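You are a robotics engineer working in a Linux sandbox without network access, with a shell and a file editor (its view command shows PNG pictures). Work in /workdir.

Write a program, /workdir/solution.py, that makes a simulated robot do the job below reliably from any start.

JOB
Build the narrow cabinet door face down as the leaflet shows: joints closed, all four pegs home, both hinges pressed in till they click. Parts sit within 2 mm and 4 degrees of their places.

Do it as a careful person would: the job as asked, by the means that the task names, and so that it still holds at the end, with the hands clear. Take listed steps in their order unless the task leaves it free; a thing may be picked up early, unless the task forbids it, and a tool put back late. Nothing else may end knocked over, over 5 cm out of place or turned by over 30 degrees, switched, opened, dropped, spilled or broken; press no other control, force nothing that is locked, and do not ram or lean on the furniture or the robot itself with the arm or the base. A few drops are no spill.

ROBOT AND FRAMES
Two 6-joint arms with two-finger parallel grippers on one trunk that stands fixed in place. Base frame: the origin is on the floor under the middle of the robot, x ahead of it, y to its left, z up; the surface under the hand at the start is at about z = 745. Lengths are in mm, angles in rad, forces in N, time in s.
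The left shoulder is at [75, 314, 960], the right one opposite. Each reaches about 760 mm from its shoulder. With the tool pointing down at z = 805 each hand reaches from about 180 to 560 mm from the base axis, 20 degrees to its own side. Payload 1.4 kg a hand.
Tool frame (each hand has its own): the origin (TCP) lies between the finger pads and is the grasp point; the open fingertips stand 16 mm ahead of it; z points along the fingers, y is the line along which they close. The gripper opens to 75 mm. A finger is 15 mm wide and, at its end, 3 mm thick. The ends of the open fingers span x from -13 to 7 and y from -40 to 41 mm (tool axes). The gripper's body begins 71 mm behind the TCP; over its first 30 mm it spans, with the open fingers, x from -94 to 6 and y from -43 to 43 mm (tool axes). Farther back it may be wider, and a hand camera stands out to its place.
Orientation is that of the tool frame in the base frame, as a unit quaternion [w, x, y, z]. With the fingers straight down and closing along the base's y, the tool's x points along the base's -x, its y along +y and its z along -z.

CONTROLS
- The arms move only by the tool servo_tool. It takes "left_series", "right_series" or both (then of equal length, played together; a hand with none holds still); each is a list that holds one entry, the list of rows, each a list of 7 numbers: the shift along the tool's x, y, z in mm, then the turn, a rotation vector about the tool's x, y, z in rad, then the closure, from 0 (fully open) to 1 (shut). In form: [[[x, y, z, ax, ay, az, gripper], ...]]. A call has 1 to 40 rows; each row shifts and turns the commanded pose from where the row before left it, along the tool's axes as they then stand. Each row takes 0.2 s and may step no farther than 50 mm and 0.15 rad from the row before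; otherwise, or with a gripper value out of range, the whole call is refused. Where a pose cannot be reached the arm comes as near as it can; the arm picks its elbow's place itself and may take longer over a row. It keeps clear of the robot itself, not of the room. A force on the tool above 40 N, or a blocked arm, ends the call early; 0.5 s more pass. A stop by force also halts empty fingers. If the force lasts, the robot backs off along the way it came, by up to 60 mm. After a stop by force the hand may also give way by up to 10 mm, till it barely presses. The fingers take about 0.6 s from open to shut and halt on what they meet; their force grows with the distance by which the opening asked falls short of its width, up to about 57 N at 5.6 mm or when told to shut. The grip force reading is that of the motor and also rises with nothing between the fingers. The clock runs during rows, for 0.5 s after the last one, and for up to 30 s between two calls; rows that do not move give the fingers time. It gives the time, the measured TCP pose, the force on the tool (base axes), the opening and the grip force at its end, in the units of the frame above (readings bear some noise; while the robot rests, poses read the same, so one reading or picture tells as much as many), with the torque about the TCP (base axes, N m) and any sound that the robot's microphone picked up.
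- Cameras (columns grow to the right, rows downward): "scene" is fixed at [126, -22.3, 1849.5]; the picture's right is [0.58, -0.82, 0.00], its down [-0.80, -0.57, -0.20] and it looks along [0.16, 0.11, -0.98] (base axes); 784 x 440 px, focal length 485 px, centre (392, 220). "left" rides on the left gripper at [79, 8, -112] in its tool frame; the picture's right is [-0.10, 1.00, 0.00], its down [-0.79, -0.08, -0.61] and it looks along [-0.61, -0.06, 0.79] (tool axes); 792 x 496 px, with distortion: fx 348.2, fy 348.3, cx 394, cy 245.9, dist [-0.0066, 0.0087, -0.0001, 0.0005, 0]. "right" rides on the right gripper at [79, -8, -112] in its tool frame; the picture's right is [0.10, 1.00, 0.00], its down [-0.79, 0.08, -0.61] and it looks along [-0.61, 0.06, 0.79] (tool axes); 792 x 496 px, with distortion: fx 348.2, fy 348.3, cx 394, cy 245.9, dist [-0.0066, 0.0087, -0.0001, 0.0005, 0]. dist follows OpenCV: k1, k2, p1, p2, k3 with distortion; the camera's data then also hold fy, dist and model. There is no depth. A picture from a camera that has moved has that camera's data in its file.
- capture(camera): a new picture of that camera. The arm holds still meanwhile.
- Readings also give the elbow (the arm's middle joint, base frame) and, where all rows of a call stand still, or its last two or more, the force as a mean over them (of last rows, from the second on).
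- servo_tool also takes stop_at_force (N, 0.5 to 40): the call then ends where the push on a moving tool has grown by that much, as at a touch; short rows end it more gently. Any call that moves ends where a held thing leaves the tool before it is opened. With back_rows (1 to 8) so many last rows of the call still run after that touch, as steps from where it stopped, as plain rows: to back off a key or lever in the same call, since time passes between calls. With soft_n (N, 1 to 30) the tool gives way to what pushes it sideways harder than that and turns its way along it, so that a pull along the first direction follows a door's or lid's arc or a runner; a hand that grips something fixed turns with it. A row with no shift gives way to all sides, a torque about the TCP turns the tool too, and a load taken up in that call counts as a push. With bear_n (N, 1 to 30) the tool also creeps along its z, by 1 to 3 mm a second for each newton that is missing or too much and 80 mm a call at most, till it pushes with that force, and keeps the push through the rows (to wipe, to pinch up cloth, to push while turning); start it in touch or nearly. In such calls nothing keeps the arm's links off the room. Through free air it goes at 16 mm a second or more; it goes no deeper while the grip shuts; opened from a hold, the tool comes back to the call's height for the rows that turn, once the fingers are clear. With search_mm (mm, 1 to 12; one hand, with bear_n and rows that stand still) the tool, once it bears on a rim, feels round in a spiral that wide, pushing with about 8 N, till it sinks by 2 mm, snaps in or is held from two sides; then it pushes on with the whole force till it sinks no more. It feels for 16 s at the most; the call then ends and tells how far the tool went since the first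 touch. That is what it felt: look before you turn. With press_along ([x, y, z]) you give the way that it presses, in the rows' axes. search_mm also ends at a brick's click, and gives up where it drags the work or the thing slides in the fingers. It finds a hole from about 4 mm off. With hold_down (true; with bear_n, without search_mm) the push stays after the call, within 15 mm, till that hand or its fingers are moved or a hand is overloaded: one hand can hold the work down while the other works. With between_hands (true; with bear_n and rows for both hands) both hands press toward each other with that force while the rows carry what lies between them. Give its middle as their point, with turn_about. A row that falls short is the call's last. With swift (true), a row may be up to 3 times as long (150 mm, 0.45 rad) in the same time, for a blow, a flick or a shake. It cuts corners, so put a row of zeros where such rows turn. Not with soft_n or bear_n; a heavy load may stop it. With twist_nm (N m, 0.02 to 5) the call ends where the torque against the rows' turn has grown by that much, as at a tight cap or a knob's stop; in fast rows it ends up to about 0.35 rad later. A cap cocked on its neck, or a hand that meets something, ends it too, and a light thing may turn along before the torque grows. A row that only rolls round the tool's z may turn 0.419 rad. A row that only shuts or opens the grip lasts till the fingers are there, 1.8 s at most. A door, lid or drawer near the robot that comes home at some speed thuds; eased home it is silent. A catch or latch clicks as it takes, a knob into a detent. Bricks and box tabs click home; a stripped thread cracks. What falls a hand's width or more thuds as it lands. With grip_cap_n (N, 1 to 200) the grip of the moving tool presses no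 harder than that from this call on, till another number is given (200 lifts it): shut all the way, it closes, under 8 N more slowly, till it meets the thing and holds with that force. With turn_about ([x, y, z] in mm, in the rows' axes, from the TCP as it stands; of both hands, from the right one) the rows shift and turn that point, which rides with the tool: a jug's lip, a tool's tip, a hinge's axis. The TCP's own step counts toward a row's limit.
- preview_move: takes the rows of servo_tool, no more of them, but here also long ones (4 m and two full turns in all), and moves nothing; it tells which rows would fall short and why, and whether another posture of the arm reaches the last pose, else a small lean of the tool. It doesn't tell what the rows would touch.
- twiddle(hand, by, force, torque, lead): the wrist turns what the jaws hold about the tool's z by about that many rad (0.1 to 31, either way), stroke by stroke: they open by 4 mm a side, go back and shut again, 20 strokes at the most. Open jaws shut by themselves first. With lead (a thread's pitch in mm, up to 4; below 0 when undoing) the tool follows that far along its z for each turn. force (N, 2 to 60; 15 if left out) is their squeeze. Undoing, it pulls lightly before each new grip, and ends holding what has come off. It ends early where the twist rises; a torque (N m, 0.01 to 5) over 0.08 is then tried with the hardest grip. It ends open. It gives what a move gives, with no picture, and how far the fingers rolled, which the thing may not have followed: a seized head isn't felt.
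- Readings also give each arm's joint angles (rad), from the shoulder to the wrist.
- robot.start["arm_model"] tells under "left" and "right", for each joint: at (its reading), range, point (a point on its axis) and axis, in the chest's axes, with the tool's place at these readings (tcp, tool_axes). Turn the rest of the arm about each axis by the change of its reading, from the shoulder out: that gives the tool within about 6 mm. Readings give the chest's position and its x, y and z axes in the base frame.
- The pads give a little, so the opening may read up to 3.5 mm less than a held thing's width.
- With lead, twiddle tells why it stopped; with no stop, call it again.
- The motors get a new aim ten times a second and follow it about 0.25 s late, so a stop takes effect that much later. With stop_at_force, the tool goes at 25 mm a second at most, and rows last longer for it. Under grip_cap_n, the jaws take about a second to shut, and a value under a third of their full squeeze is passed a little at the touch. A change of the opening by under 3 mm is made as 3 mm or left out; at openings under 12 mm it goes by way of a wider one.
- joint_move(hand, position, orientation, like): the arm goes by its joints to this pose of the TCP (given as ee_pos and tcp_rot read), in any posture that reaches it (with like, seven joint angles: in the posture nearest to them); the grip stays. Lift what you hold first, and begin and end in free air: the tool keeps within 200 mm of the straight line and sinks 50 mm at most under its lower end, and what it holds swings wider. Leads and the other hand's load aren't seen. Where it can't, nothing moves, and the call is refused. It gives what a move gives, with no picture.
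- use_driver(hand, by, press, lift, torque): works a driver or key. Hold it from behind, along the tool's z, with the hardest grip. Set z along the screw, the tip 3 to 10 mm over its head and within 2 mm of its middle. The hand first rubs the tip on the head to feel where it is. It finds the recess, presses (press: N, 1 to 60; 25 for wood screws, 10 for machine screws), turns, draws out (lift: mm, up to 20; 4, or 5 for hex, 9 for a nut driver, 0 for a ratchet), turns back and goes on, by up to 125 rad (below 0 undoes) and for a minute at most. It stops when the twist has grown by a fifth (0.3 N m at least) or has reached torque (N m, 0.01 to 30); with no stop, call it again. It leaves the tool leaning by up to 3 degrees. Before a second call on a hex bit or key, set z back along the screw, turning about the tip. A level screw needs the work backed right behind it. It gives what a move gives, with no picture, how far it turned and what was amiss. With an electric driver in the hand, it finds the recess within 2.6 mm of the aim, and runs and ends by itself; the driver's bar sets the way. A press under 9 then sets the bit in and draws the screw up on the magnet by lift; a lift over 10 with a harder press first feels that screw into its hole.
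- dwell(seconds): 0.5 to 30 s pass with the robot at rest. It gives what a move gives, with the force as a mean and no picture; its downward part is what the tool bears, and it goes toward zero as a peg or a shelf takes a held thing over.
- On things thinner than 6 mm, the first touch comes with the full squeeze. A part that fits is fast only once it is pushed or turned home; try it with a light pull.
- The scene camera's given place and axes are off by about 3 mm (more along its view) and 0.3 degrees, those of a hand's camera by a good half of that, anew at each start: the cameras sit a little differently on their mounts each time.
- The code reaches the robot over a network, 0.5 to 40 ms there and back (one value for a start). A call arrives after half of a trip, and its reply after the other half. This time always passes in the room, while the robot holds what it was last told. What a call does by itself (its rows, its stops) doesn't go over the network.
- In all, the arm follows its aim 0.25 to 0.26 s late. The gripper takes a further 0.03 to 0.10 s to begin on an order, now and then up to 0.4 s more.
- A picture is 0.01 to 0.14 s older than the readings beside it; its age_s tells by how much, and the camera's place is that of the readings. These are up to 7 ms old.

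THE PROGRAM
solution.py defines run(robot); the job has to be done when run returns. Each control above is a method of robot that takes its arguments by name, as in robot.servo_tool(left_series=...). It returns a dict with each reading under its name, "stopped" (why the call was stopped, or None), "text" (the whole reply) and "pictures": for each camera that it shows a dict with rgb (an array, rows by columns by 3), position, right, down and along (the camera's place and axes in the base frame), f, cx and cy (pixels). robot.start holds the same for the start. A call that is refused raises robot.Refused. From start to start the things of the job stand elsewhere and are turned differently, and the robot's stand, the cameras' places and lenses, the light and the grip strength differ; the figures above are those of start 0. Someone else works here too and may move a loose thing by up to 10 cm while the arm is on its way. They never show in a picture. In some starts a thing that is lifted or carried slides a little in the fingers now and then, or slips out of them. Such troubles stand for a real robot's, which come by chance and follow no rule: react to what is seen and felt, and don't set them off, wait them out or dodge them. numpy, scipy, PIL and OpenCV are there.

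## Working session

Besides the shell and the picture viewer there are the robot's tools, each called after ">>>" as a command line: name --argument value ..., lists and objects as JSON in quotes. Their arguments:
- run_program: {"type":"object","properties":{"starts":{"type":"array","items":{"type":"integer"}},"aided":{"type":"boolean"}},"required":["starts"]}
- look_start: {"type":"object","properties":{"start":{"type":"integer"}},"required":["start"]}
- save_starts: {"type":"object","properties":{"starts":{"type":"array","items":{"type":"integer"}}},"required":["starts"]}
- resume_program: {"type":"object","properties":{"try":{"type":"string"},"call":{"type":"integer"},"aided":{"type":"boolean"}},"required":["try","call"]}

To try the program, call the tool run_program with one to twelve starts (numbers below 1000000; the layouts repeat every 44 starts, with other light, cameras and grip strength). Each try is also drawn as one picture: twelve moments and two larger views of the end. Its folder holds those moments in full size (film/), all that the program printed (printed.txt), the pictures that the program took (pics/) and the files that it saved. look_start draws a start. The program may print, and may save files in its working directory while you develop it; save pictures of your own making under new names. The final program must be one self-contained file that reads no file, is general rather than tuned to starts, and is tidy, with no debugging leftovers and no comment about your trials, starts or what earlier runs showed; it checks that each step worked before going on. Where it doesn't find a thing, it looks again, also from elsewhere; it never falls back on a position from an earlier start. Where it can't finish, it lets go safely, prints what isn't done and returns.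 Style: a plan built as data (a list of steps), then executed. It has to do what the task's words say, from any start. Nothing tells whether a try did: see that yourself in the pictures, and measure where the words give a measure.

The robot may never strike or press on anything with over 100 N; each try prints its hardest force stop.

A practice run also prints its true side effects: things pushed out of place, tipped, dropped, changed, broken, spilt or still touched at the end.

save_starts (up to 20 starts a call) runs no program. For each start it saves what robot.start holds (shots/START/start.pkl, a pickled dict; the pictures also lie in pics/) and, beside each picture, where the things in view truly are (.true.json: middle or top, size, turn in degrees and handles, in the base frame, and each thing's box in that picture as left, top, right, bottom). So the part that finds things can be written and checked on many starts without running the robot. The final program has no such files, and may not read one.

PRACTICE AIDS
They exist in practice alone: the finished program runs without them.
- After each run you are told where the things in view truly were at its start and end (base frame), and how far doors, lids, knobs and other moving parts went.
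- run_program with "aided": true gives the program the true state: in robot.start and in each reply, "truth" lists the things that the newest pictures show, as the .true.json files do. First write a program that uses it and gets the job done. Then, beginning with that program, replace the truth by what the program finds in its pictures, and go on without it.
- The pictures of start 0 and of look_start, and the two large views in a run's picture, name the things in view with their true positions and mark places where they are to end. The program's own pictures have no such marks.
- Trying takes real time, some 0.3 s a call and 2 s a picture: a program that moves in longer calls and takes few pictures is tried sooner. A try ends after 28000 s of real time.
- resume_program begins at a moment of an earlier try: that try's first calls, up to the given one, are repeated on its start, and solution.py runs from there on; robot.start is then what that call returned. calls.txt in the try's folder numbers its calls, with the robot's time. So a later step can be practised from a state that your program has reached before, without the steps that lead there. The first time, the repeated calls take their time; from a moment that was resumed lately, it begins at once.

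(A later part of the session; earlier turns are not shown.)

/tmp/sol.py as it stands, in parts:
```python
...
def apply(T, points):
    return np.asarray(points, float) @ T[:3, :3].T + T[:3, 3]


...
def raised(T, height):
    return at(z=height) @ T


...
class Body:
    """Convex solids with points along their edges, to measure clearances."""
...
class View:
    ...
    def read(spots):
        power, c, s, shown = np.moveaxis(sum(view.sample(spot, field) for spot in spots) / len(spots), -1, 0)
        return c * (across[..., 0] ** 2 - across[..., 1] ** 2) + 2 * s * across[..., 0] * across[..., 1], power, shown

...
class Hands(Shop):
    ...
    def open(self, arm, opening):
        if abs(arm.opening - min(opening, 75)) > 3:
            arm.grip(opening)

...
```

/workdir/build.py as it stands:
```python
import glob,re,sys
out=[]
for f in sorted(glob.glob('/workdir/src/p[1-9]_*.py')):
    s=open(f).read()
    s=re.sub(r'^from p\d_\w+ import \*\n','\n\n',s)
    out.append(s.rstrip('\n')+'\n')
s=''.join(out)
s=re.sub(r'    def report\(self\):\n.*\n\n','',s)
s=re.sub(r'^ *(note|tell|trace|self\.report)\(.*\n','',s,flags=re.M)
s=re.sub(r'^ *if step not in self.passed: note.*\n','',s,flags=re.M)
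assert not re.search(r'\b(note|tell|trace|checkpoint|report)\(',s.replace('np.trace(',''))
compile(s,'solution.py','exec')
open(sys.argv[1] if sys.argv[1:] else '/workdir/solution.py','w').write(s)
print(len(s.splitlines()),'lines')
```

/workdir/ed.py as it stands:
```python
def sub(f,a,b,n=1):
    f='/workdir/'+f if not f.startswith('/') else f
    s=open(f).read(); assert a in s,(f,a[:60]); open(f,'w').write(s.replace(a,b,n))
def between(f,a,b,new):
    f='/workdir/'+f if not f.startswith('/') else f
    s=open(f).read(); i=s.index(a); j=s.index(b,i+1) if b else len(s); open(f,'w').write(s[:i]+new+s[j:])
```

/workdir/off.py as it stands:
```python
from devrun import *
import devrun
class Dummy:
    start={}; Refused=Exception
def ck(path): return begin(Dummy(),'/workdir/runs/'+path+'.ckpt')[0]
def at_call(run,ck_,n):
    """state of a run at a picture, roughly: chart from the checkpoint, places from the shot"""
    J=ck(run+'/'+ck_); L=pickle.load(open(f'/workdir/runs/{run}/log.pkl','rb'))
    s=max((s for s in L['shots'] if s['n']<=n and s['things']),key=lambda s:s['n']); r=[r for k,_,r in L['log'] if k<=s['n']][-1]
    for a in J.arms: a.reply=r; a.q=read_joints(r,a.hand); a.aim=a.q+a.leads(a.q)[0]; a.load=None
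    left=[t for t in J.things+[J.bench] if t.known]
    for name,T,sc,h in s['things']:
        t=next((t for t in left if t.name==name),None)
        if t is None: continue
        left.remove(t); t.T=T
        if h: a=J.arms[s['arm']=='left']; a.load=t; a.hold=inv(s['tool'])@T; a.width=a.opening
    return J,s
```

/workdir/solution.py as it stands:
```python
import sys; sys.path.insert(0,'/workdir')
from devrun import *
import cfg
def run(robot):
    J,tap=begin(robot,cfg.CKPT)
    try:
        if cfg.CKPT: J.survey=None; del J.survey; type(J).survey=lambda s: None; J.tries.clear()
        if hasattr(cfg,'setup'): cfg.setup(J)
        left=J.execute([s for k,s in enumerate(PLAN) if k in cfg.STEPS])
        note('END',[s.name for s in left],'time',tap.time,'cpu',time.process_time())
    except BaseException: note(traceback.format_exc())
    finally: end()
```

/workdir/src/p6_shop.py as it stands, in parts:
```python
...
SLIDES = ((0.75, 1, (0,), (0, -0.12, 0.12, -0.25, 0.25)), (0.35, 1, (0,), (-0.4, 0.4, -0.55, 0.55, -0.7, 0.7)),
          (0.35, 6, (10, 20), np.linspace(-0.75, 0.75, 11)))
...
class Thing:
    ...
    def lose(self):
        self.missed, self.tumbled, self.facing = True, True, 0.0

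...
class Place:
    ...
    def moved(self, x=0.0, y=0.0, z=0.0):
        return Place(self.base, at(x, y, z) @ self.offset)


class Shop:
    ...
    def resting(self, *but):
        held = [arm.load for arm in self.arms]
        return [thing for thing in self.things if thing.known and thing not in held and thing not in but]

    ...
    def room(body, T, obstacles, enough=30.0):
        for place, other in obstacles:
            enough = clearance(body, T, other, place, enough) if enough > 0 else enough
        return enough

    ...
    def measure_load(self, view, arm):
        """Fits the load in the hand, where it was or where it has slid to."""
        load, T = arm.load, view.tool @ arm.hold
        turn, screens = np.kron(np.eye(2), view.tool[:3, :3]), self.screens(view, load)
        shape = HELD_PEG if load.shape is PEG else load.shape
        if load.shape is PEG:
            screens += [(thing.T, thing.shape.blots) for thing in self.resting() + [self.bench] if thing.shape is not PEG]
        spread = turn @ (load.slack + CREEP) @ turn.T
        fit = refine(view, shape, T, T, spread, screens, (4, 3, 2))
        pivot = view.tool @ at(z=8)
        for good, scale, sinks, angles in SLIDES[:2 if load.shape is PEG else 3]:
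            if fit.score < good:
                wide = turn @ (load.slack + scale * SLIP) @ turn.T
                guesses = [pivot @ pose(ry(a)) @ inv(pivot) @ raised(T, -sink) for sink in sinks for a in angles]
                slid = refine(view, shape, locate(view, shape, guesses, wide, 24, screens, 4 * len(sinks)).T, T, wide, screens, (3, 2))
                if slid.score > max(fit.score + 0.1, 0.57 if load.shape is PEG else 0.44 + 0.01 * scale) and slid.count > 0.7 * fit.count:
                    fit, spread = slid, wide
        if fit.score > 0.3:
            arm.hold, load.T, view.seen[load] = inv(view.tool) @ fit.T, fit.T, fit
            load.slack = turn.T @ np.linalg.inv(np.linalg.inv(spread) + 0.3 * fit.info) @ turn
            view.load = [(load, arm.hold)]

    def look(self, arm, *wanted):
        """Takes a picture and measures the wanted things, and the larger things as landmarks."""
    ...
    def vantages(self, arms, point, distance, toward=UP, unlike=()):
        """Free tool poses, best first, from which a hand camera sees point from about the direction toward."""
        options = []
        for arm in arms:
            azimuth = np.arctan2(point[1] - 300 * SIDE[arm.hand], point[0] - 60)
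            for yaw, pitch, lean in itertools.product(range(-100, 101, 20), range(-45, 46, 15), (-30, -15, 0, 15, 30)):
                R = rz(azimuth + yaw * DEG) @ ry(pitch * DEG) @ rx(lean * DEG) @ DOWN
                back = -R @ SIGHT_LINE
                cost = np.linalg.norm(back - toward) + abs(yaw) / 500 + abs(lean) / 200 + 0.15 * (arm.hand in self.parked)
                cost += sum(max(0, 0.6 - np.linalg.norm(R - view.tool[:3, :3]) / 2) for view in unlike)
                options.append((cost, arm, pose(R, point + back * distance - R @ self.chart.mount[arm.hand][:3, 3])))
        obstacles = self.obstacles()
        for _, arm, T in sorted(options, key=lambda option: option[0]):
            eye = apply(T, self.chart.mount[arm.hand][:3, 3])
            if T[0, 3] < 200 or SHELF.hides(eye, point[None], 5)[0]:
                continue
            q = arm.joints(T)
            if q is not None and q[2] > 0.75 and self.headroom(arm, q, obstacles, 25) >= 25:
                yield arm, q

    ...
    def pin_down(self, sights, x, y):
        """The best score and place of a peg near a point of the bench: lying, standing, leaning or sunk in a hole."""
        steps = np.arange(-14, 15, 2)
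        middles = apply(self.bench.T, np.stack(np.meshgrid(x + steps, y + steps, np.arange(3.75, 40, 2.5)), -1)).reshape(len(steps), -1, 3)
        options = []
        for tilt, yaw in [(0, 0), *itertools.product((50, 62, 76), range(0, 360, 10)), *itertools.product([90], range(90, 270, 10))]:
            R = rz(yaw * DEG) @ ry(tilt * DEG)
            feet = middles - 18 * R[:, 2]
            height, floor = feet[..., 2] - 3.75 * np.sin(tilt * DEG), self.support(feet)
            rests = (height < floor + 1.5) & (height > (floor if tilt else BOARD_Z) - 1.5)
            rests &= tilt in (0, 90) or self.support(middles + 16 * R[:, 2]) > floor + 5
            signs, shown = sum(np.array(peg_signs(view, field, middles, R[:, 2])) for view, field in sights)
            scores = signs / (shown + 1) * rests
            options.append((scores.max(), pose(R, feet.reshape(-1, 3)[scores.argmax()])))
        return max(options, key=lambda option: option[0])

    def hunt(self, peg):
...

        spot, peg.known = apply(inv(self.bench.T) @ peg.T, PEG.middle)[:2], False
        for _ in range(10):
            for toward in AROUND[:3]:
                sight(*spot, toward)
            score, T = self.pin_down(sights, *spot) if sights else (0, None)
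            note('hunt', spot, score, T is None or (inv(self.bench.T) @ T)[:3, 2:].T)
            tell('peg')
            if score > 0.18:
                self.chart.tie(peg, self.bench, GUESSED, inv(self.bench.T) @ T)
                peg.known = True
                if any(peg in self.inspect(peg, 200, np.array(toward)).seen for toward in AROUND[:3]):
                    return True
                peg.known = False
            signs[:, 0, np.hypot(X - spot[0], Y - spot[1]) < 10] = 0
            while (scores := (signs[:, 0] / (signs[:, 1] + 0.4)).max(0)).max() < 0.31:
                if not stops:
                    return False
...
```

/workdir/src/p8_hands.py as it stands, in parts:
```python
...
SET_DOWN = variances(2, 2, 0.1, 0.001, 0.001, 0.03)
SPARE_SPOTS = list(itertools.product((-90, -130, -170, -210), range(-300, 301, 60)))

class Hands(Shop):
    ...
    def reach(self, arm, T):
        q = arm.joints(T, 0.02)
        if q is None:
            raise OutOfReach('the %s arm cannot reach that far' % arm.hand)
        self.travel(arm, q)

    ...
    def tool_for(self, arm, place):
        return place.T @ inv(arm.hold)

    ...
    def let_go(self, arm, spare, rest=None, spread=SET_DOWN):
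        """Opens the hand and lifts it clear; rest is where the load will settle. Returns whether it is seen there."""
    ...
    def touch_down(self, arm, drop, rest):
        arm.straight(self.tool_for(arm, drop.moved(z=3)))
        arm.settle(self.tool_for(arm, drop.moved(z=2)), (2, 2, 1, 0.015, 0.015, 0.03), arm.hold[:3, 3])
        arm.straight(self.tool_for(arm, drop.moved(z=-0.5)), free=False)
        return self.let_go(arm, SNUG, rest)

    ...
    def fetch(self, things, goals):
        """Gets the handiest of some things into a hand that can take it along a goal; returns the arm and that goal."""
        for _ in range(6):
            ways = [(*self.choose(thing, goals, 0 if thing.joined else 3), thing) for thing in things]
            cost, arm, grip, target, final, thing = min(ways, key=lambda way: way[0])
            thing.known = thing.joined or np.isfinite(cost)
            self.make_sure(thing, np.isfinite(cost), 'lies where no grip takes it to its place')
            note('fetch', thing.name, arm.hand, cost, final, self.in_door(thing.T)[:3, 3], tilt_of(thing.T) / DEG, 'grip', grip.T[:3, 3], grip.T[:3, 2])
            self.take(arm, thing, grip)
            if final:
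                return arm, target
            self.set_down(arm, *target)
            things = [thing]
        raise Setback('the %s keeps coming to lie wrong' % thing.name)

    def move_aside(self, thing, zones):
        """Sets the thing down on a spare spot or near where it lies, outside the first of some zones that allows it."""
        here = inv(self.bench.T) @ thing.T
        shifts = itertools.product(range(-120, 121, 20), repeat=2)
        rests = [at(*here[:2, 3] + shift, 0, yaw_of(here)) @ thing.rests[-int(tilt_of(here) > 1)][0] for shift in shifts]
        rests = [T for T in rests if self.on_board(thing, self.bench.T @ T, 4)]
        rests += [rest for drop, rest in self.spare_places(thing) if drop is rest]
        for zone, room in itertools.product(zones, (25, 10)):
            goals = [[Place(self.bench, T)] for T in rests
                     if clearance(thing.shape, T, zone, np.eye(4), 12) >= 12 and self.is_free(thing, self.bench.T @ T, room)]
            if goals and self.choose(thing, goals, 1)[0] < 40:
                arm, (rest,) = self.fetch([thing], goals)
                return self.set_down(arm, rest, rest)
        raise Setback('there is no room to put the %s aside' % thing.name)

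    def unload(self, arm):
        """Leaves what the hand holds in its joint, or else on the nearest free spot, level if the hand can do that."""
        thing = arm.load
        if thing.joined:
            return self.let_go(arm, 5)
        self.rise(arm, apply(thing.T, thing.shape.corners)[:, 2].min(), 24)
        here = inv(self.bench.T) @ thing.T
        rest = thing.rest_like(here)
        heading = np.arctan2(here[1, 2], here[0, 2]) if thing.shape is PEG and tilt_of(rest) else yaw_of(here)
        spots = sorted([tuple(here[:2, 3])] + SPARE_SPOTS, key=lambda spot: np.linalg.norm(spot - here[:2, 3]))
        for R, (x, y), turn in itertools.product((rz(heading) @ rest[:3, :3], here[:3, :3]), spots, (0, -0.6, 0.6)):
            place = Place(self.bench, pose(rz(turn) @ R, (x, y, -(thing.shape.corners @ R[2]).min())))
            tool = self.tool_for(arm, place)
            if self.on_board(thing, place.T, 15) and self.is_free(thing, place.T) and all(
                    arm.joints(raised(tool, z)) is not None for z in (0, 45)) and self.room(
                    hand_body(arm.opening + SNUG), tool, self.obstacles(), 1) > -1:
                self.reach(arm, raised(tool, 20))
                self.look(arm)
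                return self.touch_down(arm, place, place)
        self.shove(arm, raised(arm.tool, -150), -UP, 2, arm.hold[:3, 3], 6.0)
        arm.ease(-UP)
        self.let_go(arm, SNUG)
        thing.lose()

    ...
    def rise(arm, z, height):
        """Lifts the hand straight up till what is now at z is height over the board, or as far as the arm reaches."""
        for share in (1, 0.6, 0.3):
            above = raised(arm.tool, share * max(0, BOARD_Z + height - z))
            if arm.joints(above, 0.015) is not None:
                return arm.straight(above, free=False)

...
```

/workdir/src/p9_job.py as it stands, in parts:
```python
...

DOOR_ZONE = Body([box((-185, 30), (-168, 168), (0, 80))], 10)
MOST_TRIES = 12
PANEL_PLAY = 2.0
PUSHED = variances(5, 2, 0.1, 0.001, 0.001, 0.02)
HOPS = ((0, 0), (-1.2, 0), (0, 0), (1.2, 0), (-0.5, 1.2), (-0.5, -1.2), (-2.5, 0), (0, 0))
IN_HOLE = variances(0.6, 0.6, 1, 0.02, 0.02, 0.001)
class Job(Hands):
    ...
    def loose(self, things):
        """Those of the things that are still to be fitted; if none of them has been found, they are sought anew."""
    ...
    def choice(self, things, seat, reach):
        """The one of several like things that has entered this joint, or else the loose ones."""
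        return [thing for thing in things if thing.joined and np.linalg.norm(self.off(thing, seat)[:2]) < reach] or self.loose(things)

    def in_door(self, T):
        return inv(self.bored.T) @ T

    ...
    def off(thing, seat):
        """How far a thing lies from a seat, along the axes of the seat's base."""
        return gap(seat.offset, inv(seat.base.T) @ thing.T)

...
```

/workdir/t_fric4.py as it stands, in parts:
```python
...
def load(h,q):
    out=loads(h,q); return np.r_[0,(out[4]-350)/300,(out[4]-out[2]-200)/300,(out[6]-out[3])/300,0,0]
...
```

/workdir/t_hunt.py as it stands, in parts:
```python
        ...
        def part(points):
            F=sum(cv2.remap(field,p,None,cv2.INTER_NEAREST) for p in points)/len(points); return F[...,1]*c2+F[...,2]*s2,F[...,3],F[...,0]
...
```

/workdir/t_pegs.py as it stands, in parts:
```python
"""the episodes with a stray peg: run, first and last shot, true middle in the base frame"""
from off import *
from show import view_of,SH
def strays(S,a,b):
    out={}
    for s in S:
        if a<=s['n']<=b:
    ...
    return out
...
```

```bash
cd /workdir; python3 - <<'EOF'
from ed import sub,between
sub('src/p6_shop.py','''        """Fits the load in the hand, where it was or where it has slid to."""''','''        """Fits the load in the hand, where it was or where it has slid to; too little shows of a peg to tell the latter."""''')
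sub('src/p6_shop.py','''in SLIDES[:2 if load.shape is PEG else 3]:''','''in SLIDES * (load.shape is not PEG):''')
sub('src/p6_shop.py','''max(fit.score + 0.1, 0.57 if load.shape is PEG else 0.44 + 0.01 * scale)''','''max(fit.score + 0.1, 0.44 + 0.01 * scale)''')
sub('src/p6_shop.py','''        options = []
        for tilt, yaw in [(0, 0),''','''        holes = [(apply(part.T, hole.centre), hole.radius) for part in self.resting() + [self.bench] for hole in part.shape.blots]
        over_hole = np.any([np.linalg.norm((middles - centre)[..., :2], axis=-1) < radius for centre, radius in holes], 0)
        options = []
        for tilt, yaw in [(0, 0),''')
sub('src/p6_shop.py','''(height > (floor if tilt else BOARD_Z) - 1.5)''','''(height > np.where(over_hole & (tilt == 0), BOARD_Z, floor) - 1.5)''')
sub('src/p6_shop.py','''            if score > 0.18:
''','''            if score > 0.18 and not any(other.shape is PEG and self.room(PEG, T, [(other.T, PEG)], 3) < 3 for other in self.resting()):
''')
# unload
sub('src/p8_hands.py','''                self.reach(arm, raised(tool, 20))
                self.look(arm)
                return self.touch_down(arm, place, place)
''','''                yield place
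''')
sub('src/p8_hands.py','''    def unload(self, arm):
        """Leaves what the hand holds in its joint, or else on the nearest free spot, level if the hand can do that."""
        thing = arm.load
        if thing.joined:
            return self.let_go(arm, 5)
        self.rise(arm, apply(thing.T, thing.shape.corners)[:, 2].min(), 24)
        here = inv(self.bench.T) @ thing.T
''','''    def landings(self, arm):
        """Free places for the load that the hand can reach: the level ones first, and of these the nearest."""
        thing = arm.load
        here = inv(self.bench.T) @ thing.T
''')
sub('src/p8_hands.py','''                yield place
''','''                yield place

    def unload(self, arm):
        """Leaves what the hand holds in its joint, or else on a free spot, or else right below."""
        thing = arm.load
        if thing.joined:
            return self.let_go(arm, 5)
        self.rise(arm, apply(thing.T, thing.shape.corners)[:, 2].min(), 24)
        for place in itertools.islice(self.landings(arm), 8):
            try:
                self.reach(arm, self.tool_for(arm, place.moved(z=20)))
            except OutOfReach:
                continue
            self.look(arm)
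            return self.touch_down(arm, place, place)
''')
# neighbours
sub('src/p9_job.py','''DOOR_ZONE = Body([box((-185, 30), (-168, 168), (0, 80))], 10)
''','')
sub('src/p8_hands.py','''SPARE_SPOTS =''','''DOOR_ZONE = Body([box((-185, 30), (-168, 168), (0, 80))], 10)
SPARE_SPOTS =''')
sub('src/p8_hands.py','''            thing.known = thing.joined or np.isfinite(cost)
''','''            if np.isinf(cost) and not thing.joined:
                thing.lose()
                self.clear_around(thing)
                thing.known = False
''')
sub('src/p8_hands.py','''    def move_aside(self, thing, zones):''','''    def clear_around(self, thing):
        """Moves away the loose things that lie too near this one for the fingers."""
        corners = apply(inv(self.bench.T) @ thing.T, thing.shape.corners)[:, :2]
        around = box(*zip(corners.min(0) - 45, corners.max(0) + 45), (0, 80))
        for other in self.resting(thing):
            if not other.joined and other.shape is not BORED_STILE and self.room(thing.shape, thing.T, [(other.T, other.shape)]) < 30:
                self.move_aside(other, (Body(DOOR_ZONE.solids + [around], 10), Body([around], 10)))

    def move_aside(self, thing, zones):''')
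sub('src/p9_job.py','''        """The one of several like things that has entered this joint, or else the loose ones."""
        return [thing for thing in things if thing.joined and np.linalg.norm(self.off(thing, seat)[:2]) < reach] or self.loose(things)
''','''        """The one of several like things that has entered this joint, or else one that lies in its way, or else the loose ones."""
        def near(some, reach):
            return [thing for thing in some if np.linalg.norm(self.off(thing, seat)[:2]) < reach]

        entered = near([thing for thing in things if thing.joined], reach)
        return entered or near(self.loose(things), reach + 35) or self.loose(things)
''')
sub('src/p9_job.py','(-2.5, 0), (0, 0))','(-2.5, 0), (2.5, 0))')
EOF
cat t_hunt3.py | head -40; cat > t_ng.py <<'EOF'
from off import *
J=ck(sys.argv[1]+'/'+sys.argv[2])
for p in J.pegs+J.hinges: print(p.name,p.known,p.joined,bool(p.seat),p.tumbled,J.in_door(p.T)[:3,3],J.in_door(p.T)[:3,2])
EOF
awk -F'[][]' '$2>=440 && $2<=510' runs/045_start321/notes.txt | grep -v -e shove -e ckpt  -e '^ ' -e left_ | cut -c1-200 | tail -12; python3 t_ng.py 045_start321 s7
```

```text
import sys,time
from t_pegv import *
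def episode(run,a,b,c,tilt,yaw,count=5):
    S=pickle.load(open(f'runs/{run}/log.pkl','rb'))['shots']; k=0; last=None; views=[]
    J=ck(f'{run}/s4')
    X,Y=np.meshgrid(np.arange(-276,120,2.),np.arange(-406,408,2.),indexing='ij'); peg=J.pegs[0]
    ways=[at(yaw=yaw)@rest for rest,yaws in peg.rests for yaw in yaws]; signs=np.zeros((len(ways),2)+X.shape)
    for s in S:
        if a<=s['n']<=b and s['things'] and k<count:
            v=view_of(s); p=chart_point(S,s,c)
            if not v.shows(p[None])[0] or np.linalg.norm(p-v.eye)>400 or (last is not None and np.linalg.norm(last-v.eye)<40): continue
            last=v.eye; k+=1
            J.bench.T=bench=[T for n,T,_,_ in s['things'] if n=='bench'][0]
            tp=[chart_point(S,s,t['centre']) for z in S if abs(z['n']-s['n'])<60 for t in z['truth'] if 'peg' in t['name'] and np.linalg.norm(np.subtract(t['centre'],c))>4]
            things=[(T,SH[n]) for n,T,_,_ in s['things'] if n!='bench' and (n!='peg' or any(np.linalg.norm(apply(T,PEG.middle)-q)<4 for q in tp))]
            J.things=[]
            for T,sh in things: t=Thing('x',sh,0); t.T=T; t.known=True; J.things.append(t)
            t0=time.time()
            ground=np.dstack([X,Y,J.support(apply(bench,np.dstack([X,Y,0*X])))-BOARD_Z]); middles=[ground+UP*apply(w,PEG.middle)[2] for w in ways]
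            f=faint_edges(v,*J.bare_places(v))
            signs+=[peg_signs(v,f,apply(bench,m),bench[:3,:3]@w[:3,2]) for w,m in zip(ways,middles)]
            m=signs[:,0]/(signs[:,1]+.4); q=apply(inv(bench),p); near=np.hypot(X-q[0],Y-q[1])<22
            def best(m):
                w,i,j=np.unravel_index(m.argmax(),m.shape); return '%.2f w%.1f (%d,%d) %s'%(m.max(),signs[w,1,i,j],X[i,j],Y[i,j],'up' if w==0 else ((w-1)*10+90)%180)
            if 0: print(run,s['n'],'true',q.round()[:2],tilt and (yaw+90)%180,'| near',best(m*near),'| else',best(m*~near),'%.1fs'%(time.time()-t0),flush=True)
            views.append((v,bench,list(J.things),f))
    w,i,j=np.unravel_index((m*near).argmax(),m.shape); t0=time.time(); sc,T=J.pin_down([(v[0],v[3]) for v in views[:3]],X[i,j],Y[i,j]); off=inv(bench)@T; others=[J.pin_down([(v[0],v[3]) for v in views[:3]],X[i,j]+a,Y[i,j]+b)[0] for a,b in ((-50,0),(0,-60))]
    out=[]
    for v,bench,J.things,_ in views:
        v.load=[]; peg.known=True
        peg.T=bench@off; fit=J.match(v,peg,GUESSED+variances(2,2,1,.005,.005,.005),J.screens(v,peg),np.linalg.norm(peg.T[:3,3]-v.eye)); out.append('%.2f %.0f'%(fit.score,np.linalg.norm(apply(fit.T,PEG.middle)-apply(peg.T,PEG.middle))))
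    print('   %.1fs'%(time.time()-t0),'score %.2f (%.2f %.2f)'%(sc,*others),'err',(apply(off,PEG.middle)-q).round(),'tilt %d/%d'%(tilt_of(off)/DEG+.1,tilt),'yaw %d'%(np.arctan2(off[1,2],off[0,2])/DEG%180+.1),'fits',out)
EP=[('042_start'+e[0],)+e[1:] for e in EP]+[('044_start304',305,382,(518,197,772),0,0),('044_start304',565,700,(501,296,765),120,112),('044_start306',330,360,(507,387,772),0,0),('044_start306',670,730,(507,387,772),0,0),('044_start310',387,500,(489,394,765),117,-83),('044_start311',522,641,(574,323,765),117,-107),('044_start311',577,599,(510,277,784),0,0),('044_start305',372,657,(501,96,758),90,-179)]
for e in EP[int(sys.argv[1]):]: episode(*e)
[465] over [-0.04  0.09  0.04  0.    0.    0.01] [14.32  0.11 37.22] [0.48 0.26 0.59]
[468] stooped [ 0.51  1.61 14.57  0.   -0.    0.01] [ 1.16 -2.88 -2.76]
[473] touch [ 0.06  0.05  7.88  0.   -0.   -0.  ] [14.32  0.07 37.22]
[483] pressed 7 [-0.58  0.52 -0.41  0.    0.   -0.  ] [14.31  0.06 37.21]
[490] gauged -0.06 [0.95 0.33 0.3  0.3  0.28 0.23 0.22 0.21 0.21]
[490] TRUTH walnupeg [492, 118, 775] y150 t0; walnupeg [485, 165, 758] y83 t90; walnupeg [494, -130, 775] y-74 t0; walnupeg [418, -130, 775] y0 t0;
[490] PASSED near right peg
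[490] STEP near left peg 0 inf
[490] SETBACK the peg lies where no grip takes it to its place 
[492] find peg False
[500] hunt [-45.73  95.34] 0.27 [[  0.96   0.16   0.24]
[500] TRUTH walnupeg [492, 118, 775] y150 t0; walnupeg [485, 165, 758] y83 t90; walnupeg [418, -130, 775] y0 t0;
peg True False False True [-32.07  97.19  16.16] [-1.    0.03 -0.  ]
peg True True True False [-12. 124.   3.] [-0. -0.  1.]
peg True True True False [ -88.31 -123.67    3.1 ] [0. 0. 1.]
peg True True True False [ -12. -124.    3.] [-0. -0.  1.]
hinge True False False False [-123.45  305.34   21.59] [-0.78  0.57 -0.25]
hinge True False False False [ 49.48 264.47  22.1 ] [-0.6   0.76 -0.25]
```

```bash
cd /workdir; head -30 replay.py; ls runs/043_start200 | head; timeout 500 python3 t_hunt3.py 0 2>&1 | tail -20
```

```text
"""perception-only replay of a logged run"""
import sys,pickle,time,glob
sys.path.insert(0,'/workdir/src')
from p9_job import *
from dev import truth_pose,draw,mont
np.set_printoptions(precision=2,suppress=True,linewidth=200)
class Fake:
    def __init__(s,start): s.start=start
def replay(run,verbose=False):
    L=pickle.load(open(f'/workdir/runs/{run}/log.pkl','rb'))
    J=Job(Fake(L['start'])); it=iter(L['shots']); J.all=[]; J.truth={}
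    def picture(arm):
        s=next(it); assert s['arm']==arm.hand
        J.chart.travelled(arm.hand,np.linalg.norm(s['q']-arm.q)); arm.q=s['q']
        v=View(s['pic'],s['opening']); v.arm,v.q,v.effort,v.seen,v.load=s['arm'],s['q'],np.array([s['drive'],np.zeros(6)]),{},[]
        v.truth=s['truth']; J.chart.aim(v); J.all.append(v)
        for t in s['truth'] or []: J.truth[(t['name'],tuple(t['centre']))]=t
        return v
    J.picture=picture; J.travel=lambda arm,q:None
    J.look_at=lambda point,distance,*wanted,arms=None,**k: J.look(arms[0],*wanted)
    for h in ('right','left'): J.calibrate(h)
    return J
def err(J,thing):
    key={'bored stile':'bored','plain stile':'plain','panel':'panel','rail':'rail','hinge':'hinge','peg':'peg','bench':'bored'}[thing.name]
    c=[truth_pose(t) for t in J.truth.values() if key in t['name']]
    if not c: return None
    T=min(c,key=lambda T:np.linalg.norm(T[:3,3]-thing.T[:3,3])); g=gap(T,thing.T)
    if key in('rail','panel'): g=min([gap(T@at(yaw=a),thing.T) for a in(0,np.pi)],key=lambda g:np.linalg.norm(g[3:]))
    g[3:]/=DEG; return g
if __name__=='__main__':
calls.txt
film
film.png
pics
printed.txt
solution.py
   4.0s score 0.42 (0.07 0.04) err [1. 1. 1.] tilt 0/0 yaw 43 fits ['0.79 1', '0.73 1', '0.85 0', '0.65 1', '0.72 0']
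   3.9s score 0.40 (0.04 0.04) err [0. 2. 1.] tilt 0/0 yaw 83 fits ['0.60 1', '0.66 0', '0.61 1']
   4.0s score 0.54 (0.06 0.10) err [ 4. -1. -0.] tilt 90/90 yaw 19 fits ['0.00 0', '0.72 3', '0.63 2', '0.73 3', '0.70 1']
   4.2s score 0.54 (0.07 0.04) err [ 2.  0. -0.] tilt 90/90 yaw 20 fits ['0.59 0', '0.62 1', '0.56 1', '0.75 0', '0.65 2']
   4.3s score 0.47 (0.04 0.05) err [-4. -2.  0.] tilt 90/90 yaw 90 fits ['0.73 1', '0.86 3', '0.71 1', '0.81 1', '0.61 1']
   3.7s score 0.32 (0.05 0.03) err [1. 2. 1.] tilt 0/0 yaw 54 fits ['0.79 2', '0.79 1', '0.76 1', '0.76 1', '0.88 1']
   3.6s score 0.32 (0.05 0.04) err [-0. -0.  0.] tilt 90/90 yaw 170 fits ['0.53 2', '0.55 2', '0.52 1', '0.56 1', '0.51 1']
   3.4s score 0.73 (0.05 0.03) err [ 1. -1. -0.] tilt 90/90 yaw 29 fits ['0.67 1', '0.89 0', '0.65 2']
   2.8s score 0.16 (0.04 0.13) err [ -3. -28. -13.] tilt 90/0 yaw 68 fits ['0.44 1', '0.37 0']
   3.6s score 0.55 (0.04 0.04) err [ 1. -0.  1.] tilt 0/0 yaw 152 fits ['0.77 1', '0.74 0', '0.66 0', '0.66 1']
   4.2s score 0.33 (0.05 0.04) err [0. 1. 1.] tilt 0/0 yaw 151 fits ['0.69 0', '0.71 0', '0.72 1', '0.69 0', '0.72 1']
   3.8s score 0.59 (0.03 0.04) err [3. 4. 0.] tilt 62/120 yaw 90 fits ['0.65 3', '0.67 2', '0.66 3', '0.72 4', '0.70 3']
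   4.0s score 0.31 (0.03 0.10) err [-2.  0.  1.] tilt 0/0 yaw 88 fits ['0.94 1', '0.96 1', '0.97 1', '0.87 2', '0.97 1']
   3.8s score 0.24 (0.07 0.11) err [-0. -0.  3.] tilt 0/0 yaw 101 fits ['0.91 1', '0.89 1', '0.92 1', '0.91 1', '0.93 1']
   3.8s score 0.37 (0.03 0.07) err [ 4. -1.  3.] tilt 50/117 yaw 10 fits ['0.45 1', '0.53 3', '0.48 2', '0.48 1', '0.58 3']
   3.7s score 0.61 (0.03 0.04) err [2. 3. 0.] tilt 62/117 yaw 179 fits ['0.81 3', '0.84 3', '0.71 7', '0.81 3', '0.74 3']
   3.7s score 0.65 (0.09 0.04) err [-1. -1. -1.] tilt 0/0 yaw 9 fits ['0.99 2', '0.78 2', '0.98 2', '0.99 1', '0.78 2']
   3.5s score 0.13 (0.06 0.15) err [-12.   2.   5.] tilt 76/90 yaw 119 fits ['0.00 0', '0.00 0', '0.00 0', '0.00 0', '0.00 0']
```

```bash
cd /workdir; mv src src_new; cp -r old/src_045 src; timeout 200 python3 t_hunt3.py 8 2>&1 | head -2; rm -rf src; mv src_new src; grep -n "^EP" t_pegv.py | cut -c1-900
```

```text
   2.9s score 0.16 (0.04 0.13) err [ -3. -28. -13.] tilt 90/0 yaw 68 fits ['0.44 1', '0.37 0']
   3.6s score 0.55 (0.04 0.04) err [ 1. -0.  1.] tilt 0/0 yaw 152 fits ['0.77 1', '0.74 0', '0.66 0', '0.66 1']
3:EP=[('112',510,560,(428,335,772),0,0),('123',832,880,(460,-186,772),0,0),('123',300,400,(587,259,758),90,108),('39',718,770,(356,114,758),90,-76),('23',401,450,(402,345,770),90,-1),('23',592,640,(439,266,772),0,0),('2',459,510,(524,349,770),90,-89),('37',588,612,(297,2,758),90,-56),('18',390,420,(592,151,786),0,0),('37',615,633,(411,132,772),0,0)]
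```

```bash
cd /workdir; python3 build.py; python3 -c "
import ast,sys,builtins
src=open('solution.py').read(); t=ast.parse(src)
import solution
names={n.id for n in ast.walk(t) if isinstance(n,ast.Name) and isinstance(n.ctx,ast.Load)}
stored={n.id for n in ast.walk(t) if isinstance(n,ast.Name) and isinstance(n.ctx,ast.Store)}|{a.arg for n in ast.walk(t) if isinstance(n,ast.arguments) for a in n.args+n.kwonlyargs+[x for x in (n.vararg,n.kwarg) if x]}|{n.name for n in ast.walk(t) if isinstance(n,(ast.FunctionDef,ast.ClassDef,ast.ExceptHandler))}
print('undefined',names-stored-set(dir(solution))-set(dir(builtins)))
attrs={n.attr for n in ast.walk(t) if isinstance(n,ast.Attribute)}
print('unused',[n.name for n in ast.walk(t) if isinstance(n,ast.FunctionDef) and n.name not in names|attrs and n.name[0]!='_'],[n for n in dir(solution) if n.isupper() and n not in names])
"; head -30 solution.py; grep -n -i -e 'note(' -e 'tell(' -e 'trace(' -e 'checkpoint' -e 'report' -e "open(" solution.py
```

```text
2518 lines
undefined set()
unused ['run'] []
"""Builds the narrow cabinet door: rails, panel, plain stile, pegs and hinges, in the leaflet's order.

Lengths are in mm, angles in rad and forces in N. The door frame has its origin under the middle of the
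bored stile, x toward the fence, y to the left and z up.
"""
import collections
import contextlib
import itertools

import cv2
import numpy as np
from scipy.sparse.csgraph import dijkstra
from scipy.spatial import ConvexHull
from scipy.spatial.transform import Rotation


class Setback(Exception):
    """An attempt did not work; the step may be tried again."""


class Blocked(Setback):
    """A move was stopped by what the hand has met."""


class OutOfReach(Setback):
    """The arm has no way to where it was to go."""


# ---------------------------------------------------------------- poses

1200:        blur = 350 * np.sqrt(np.trace(spread[:3, :3])) / distance
1766:        self.open(arm, grip.width + spare)
1807:    def open(self, arm, opening):
2022:        self.open(arm, opening)
```

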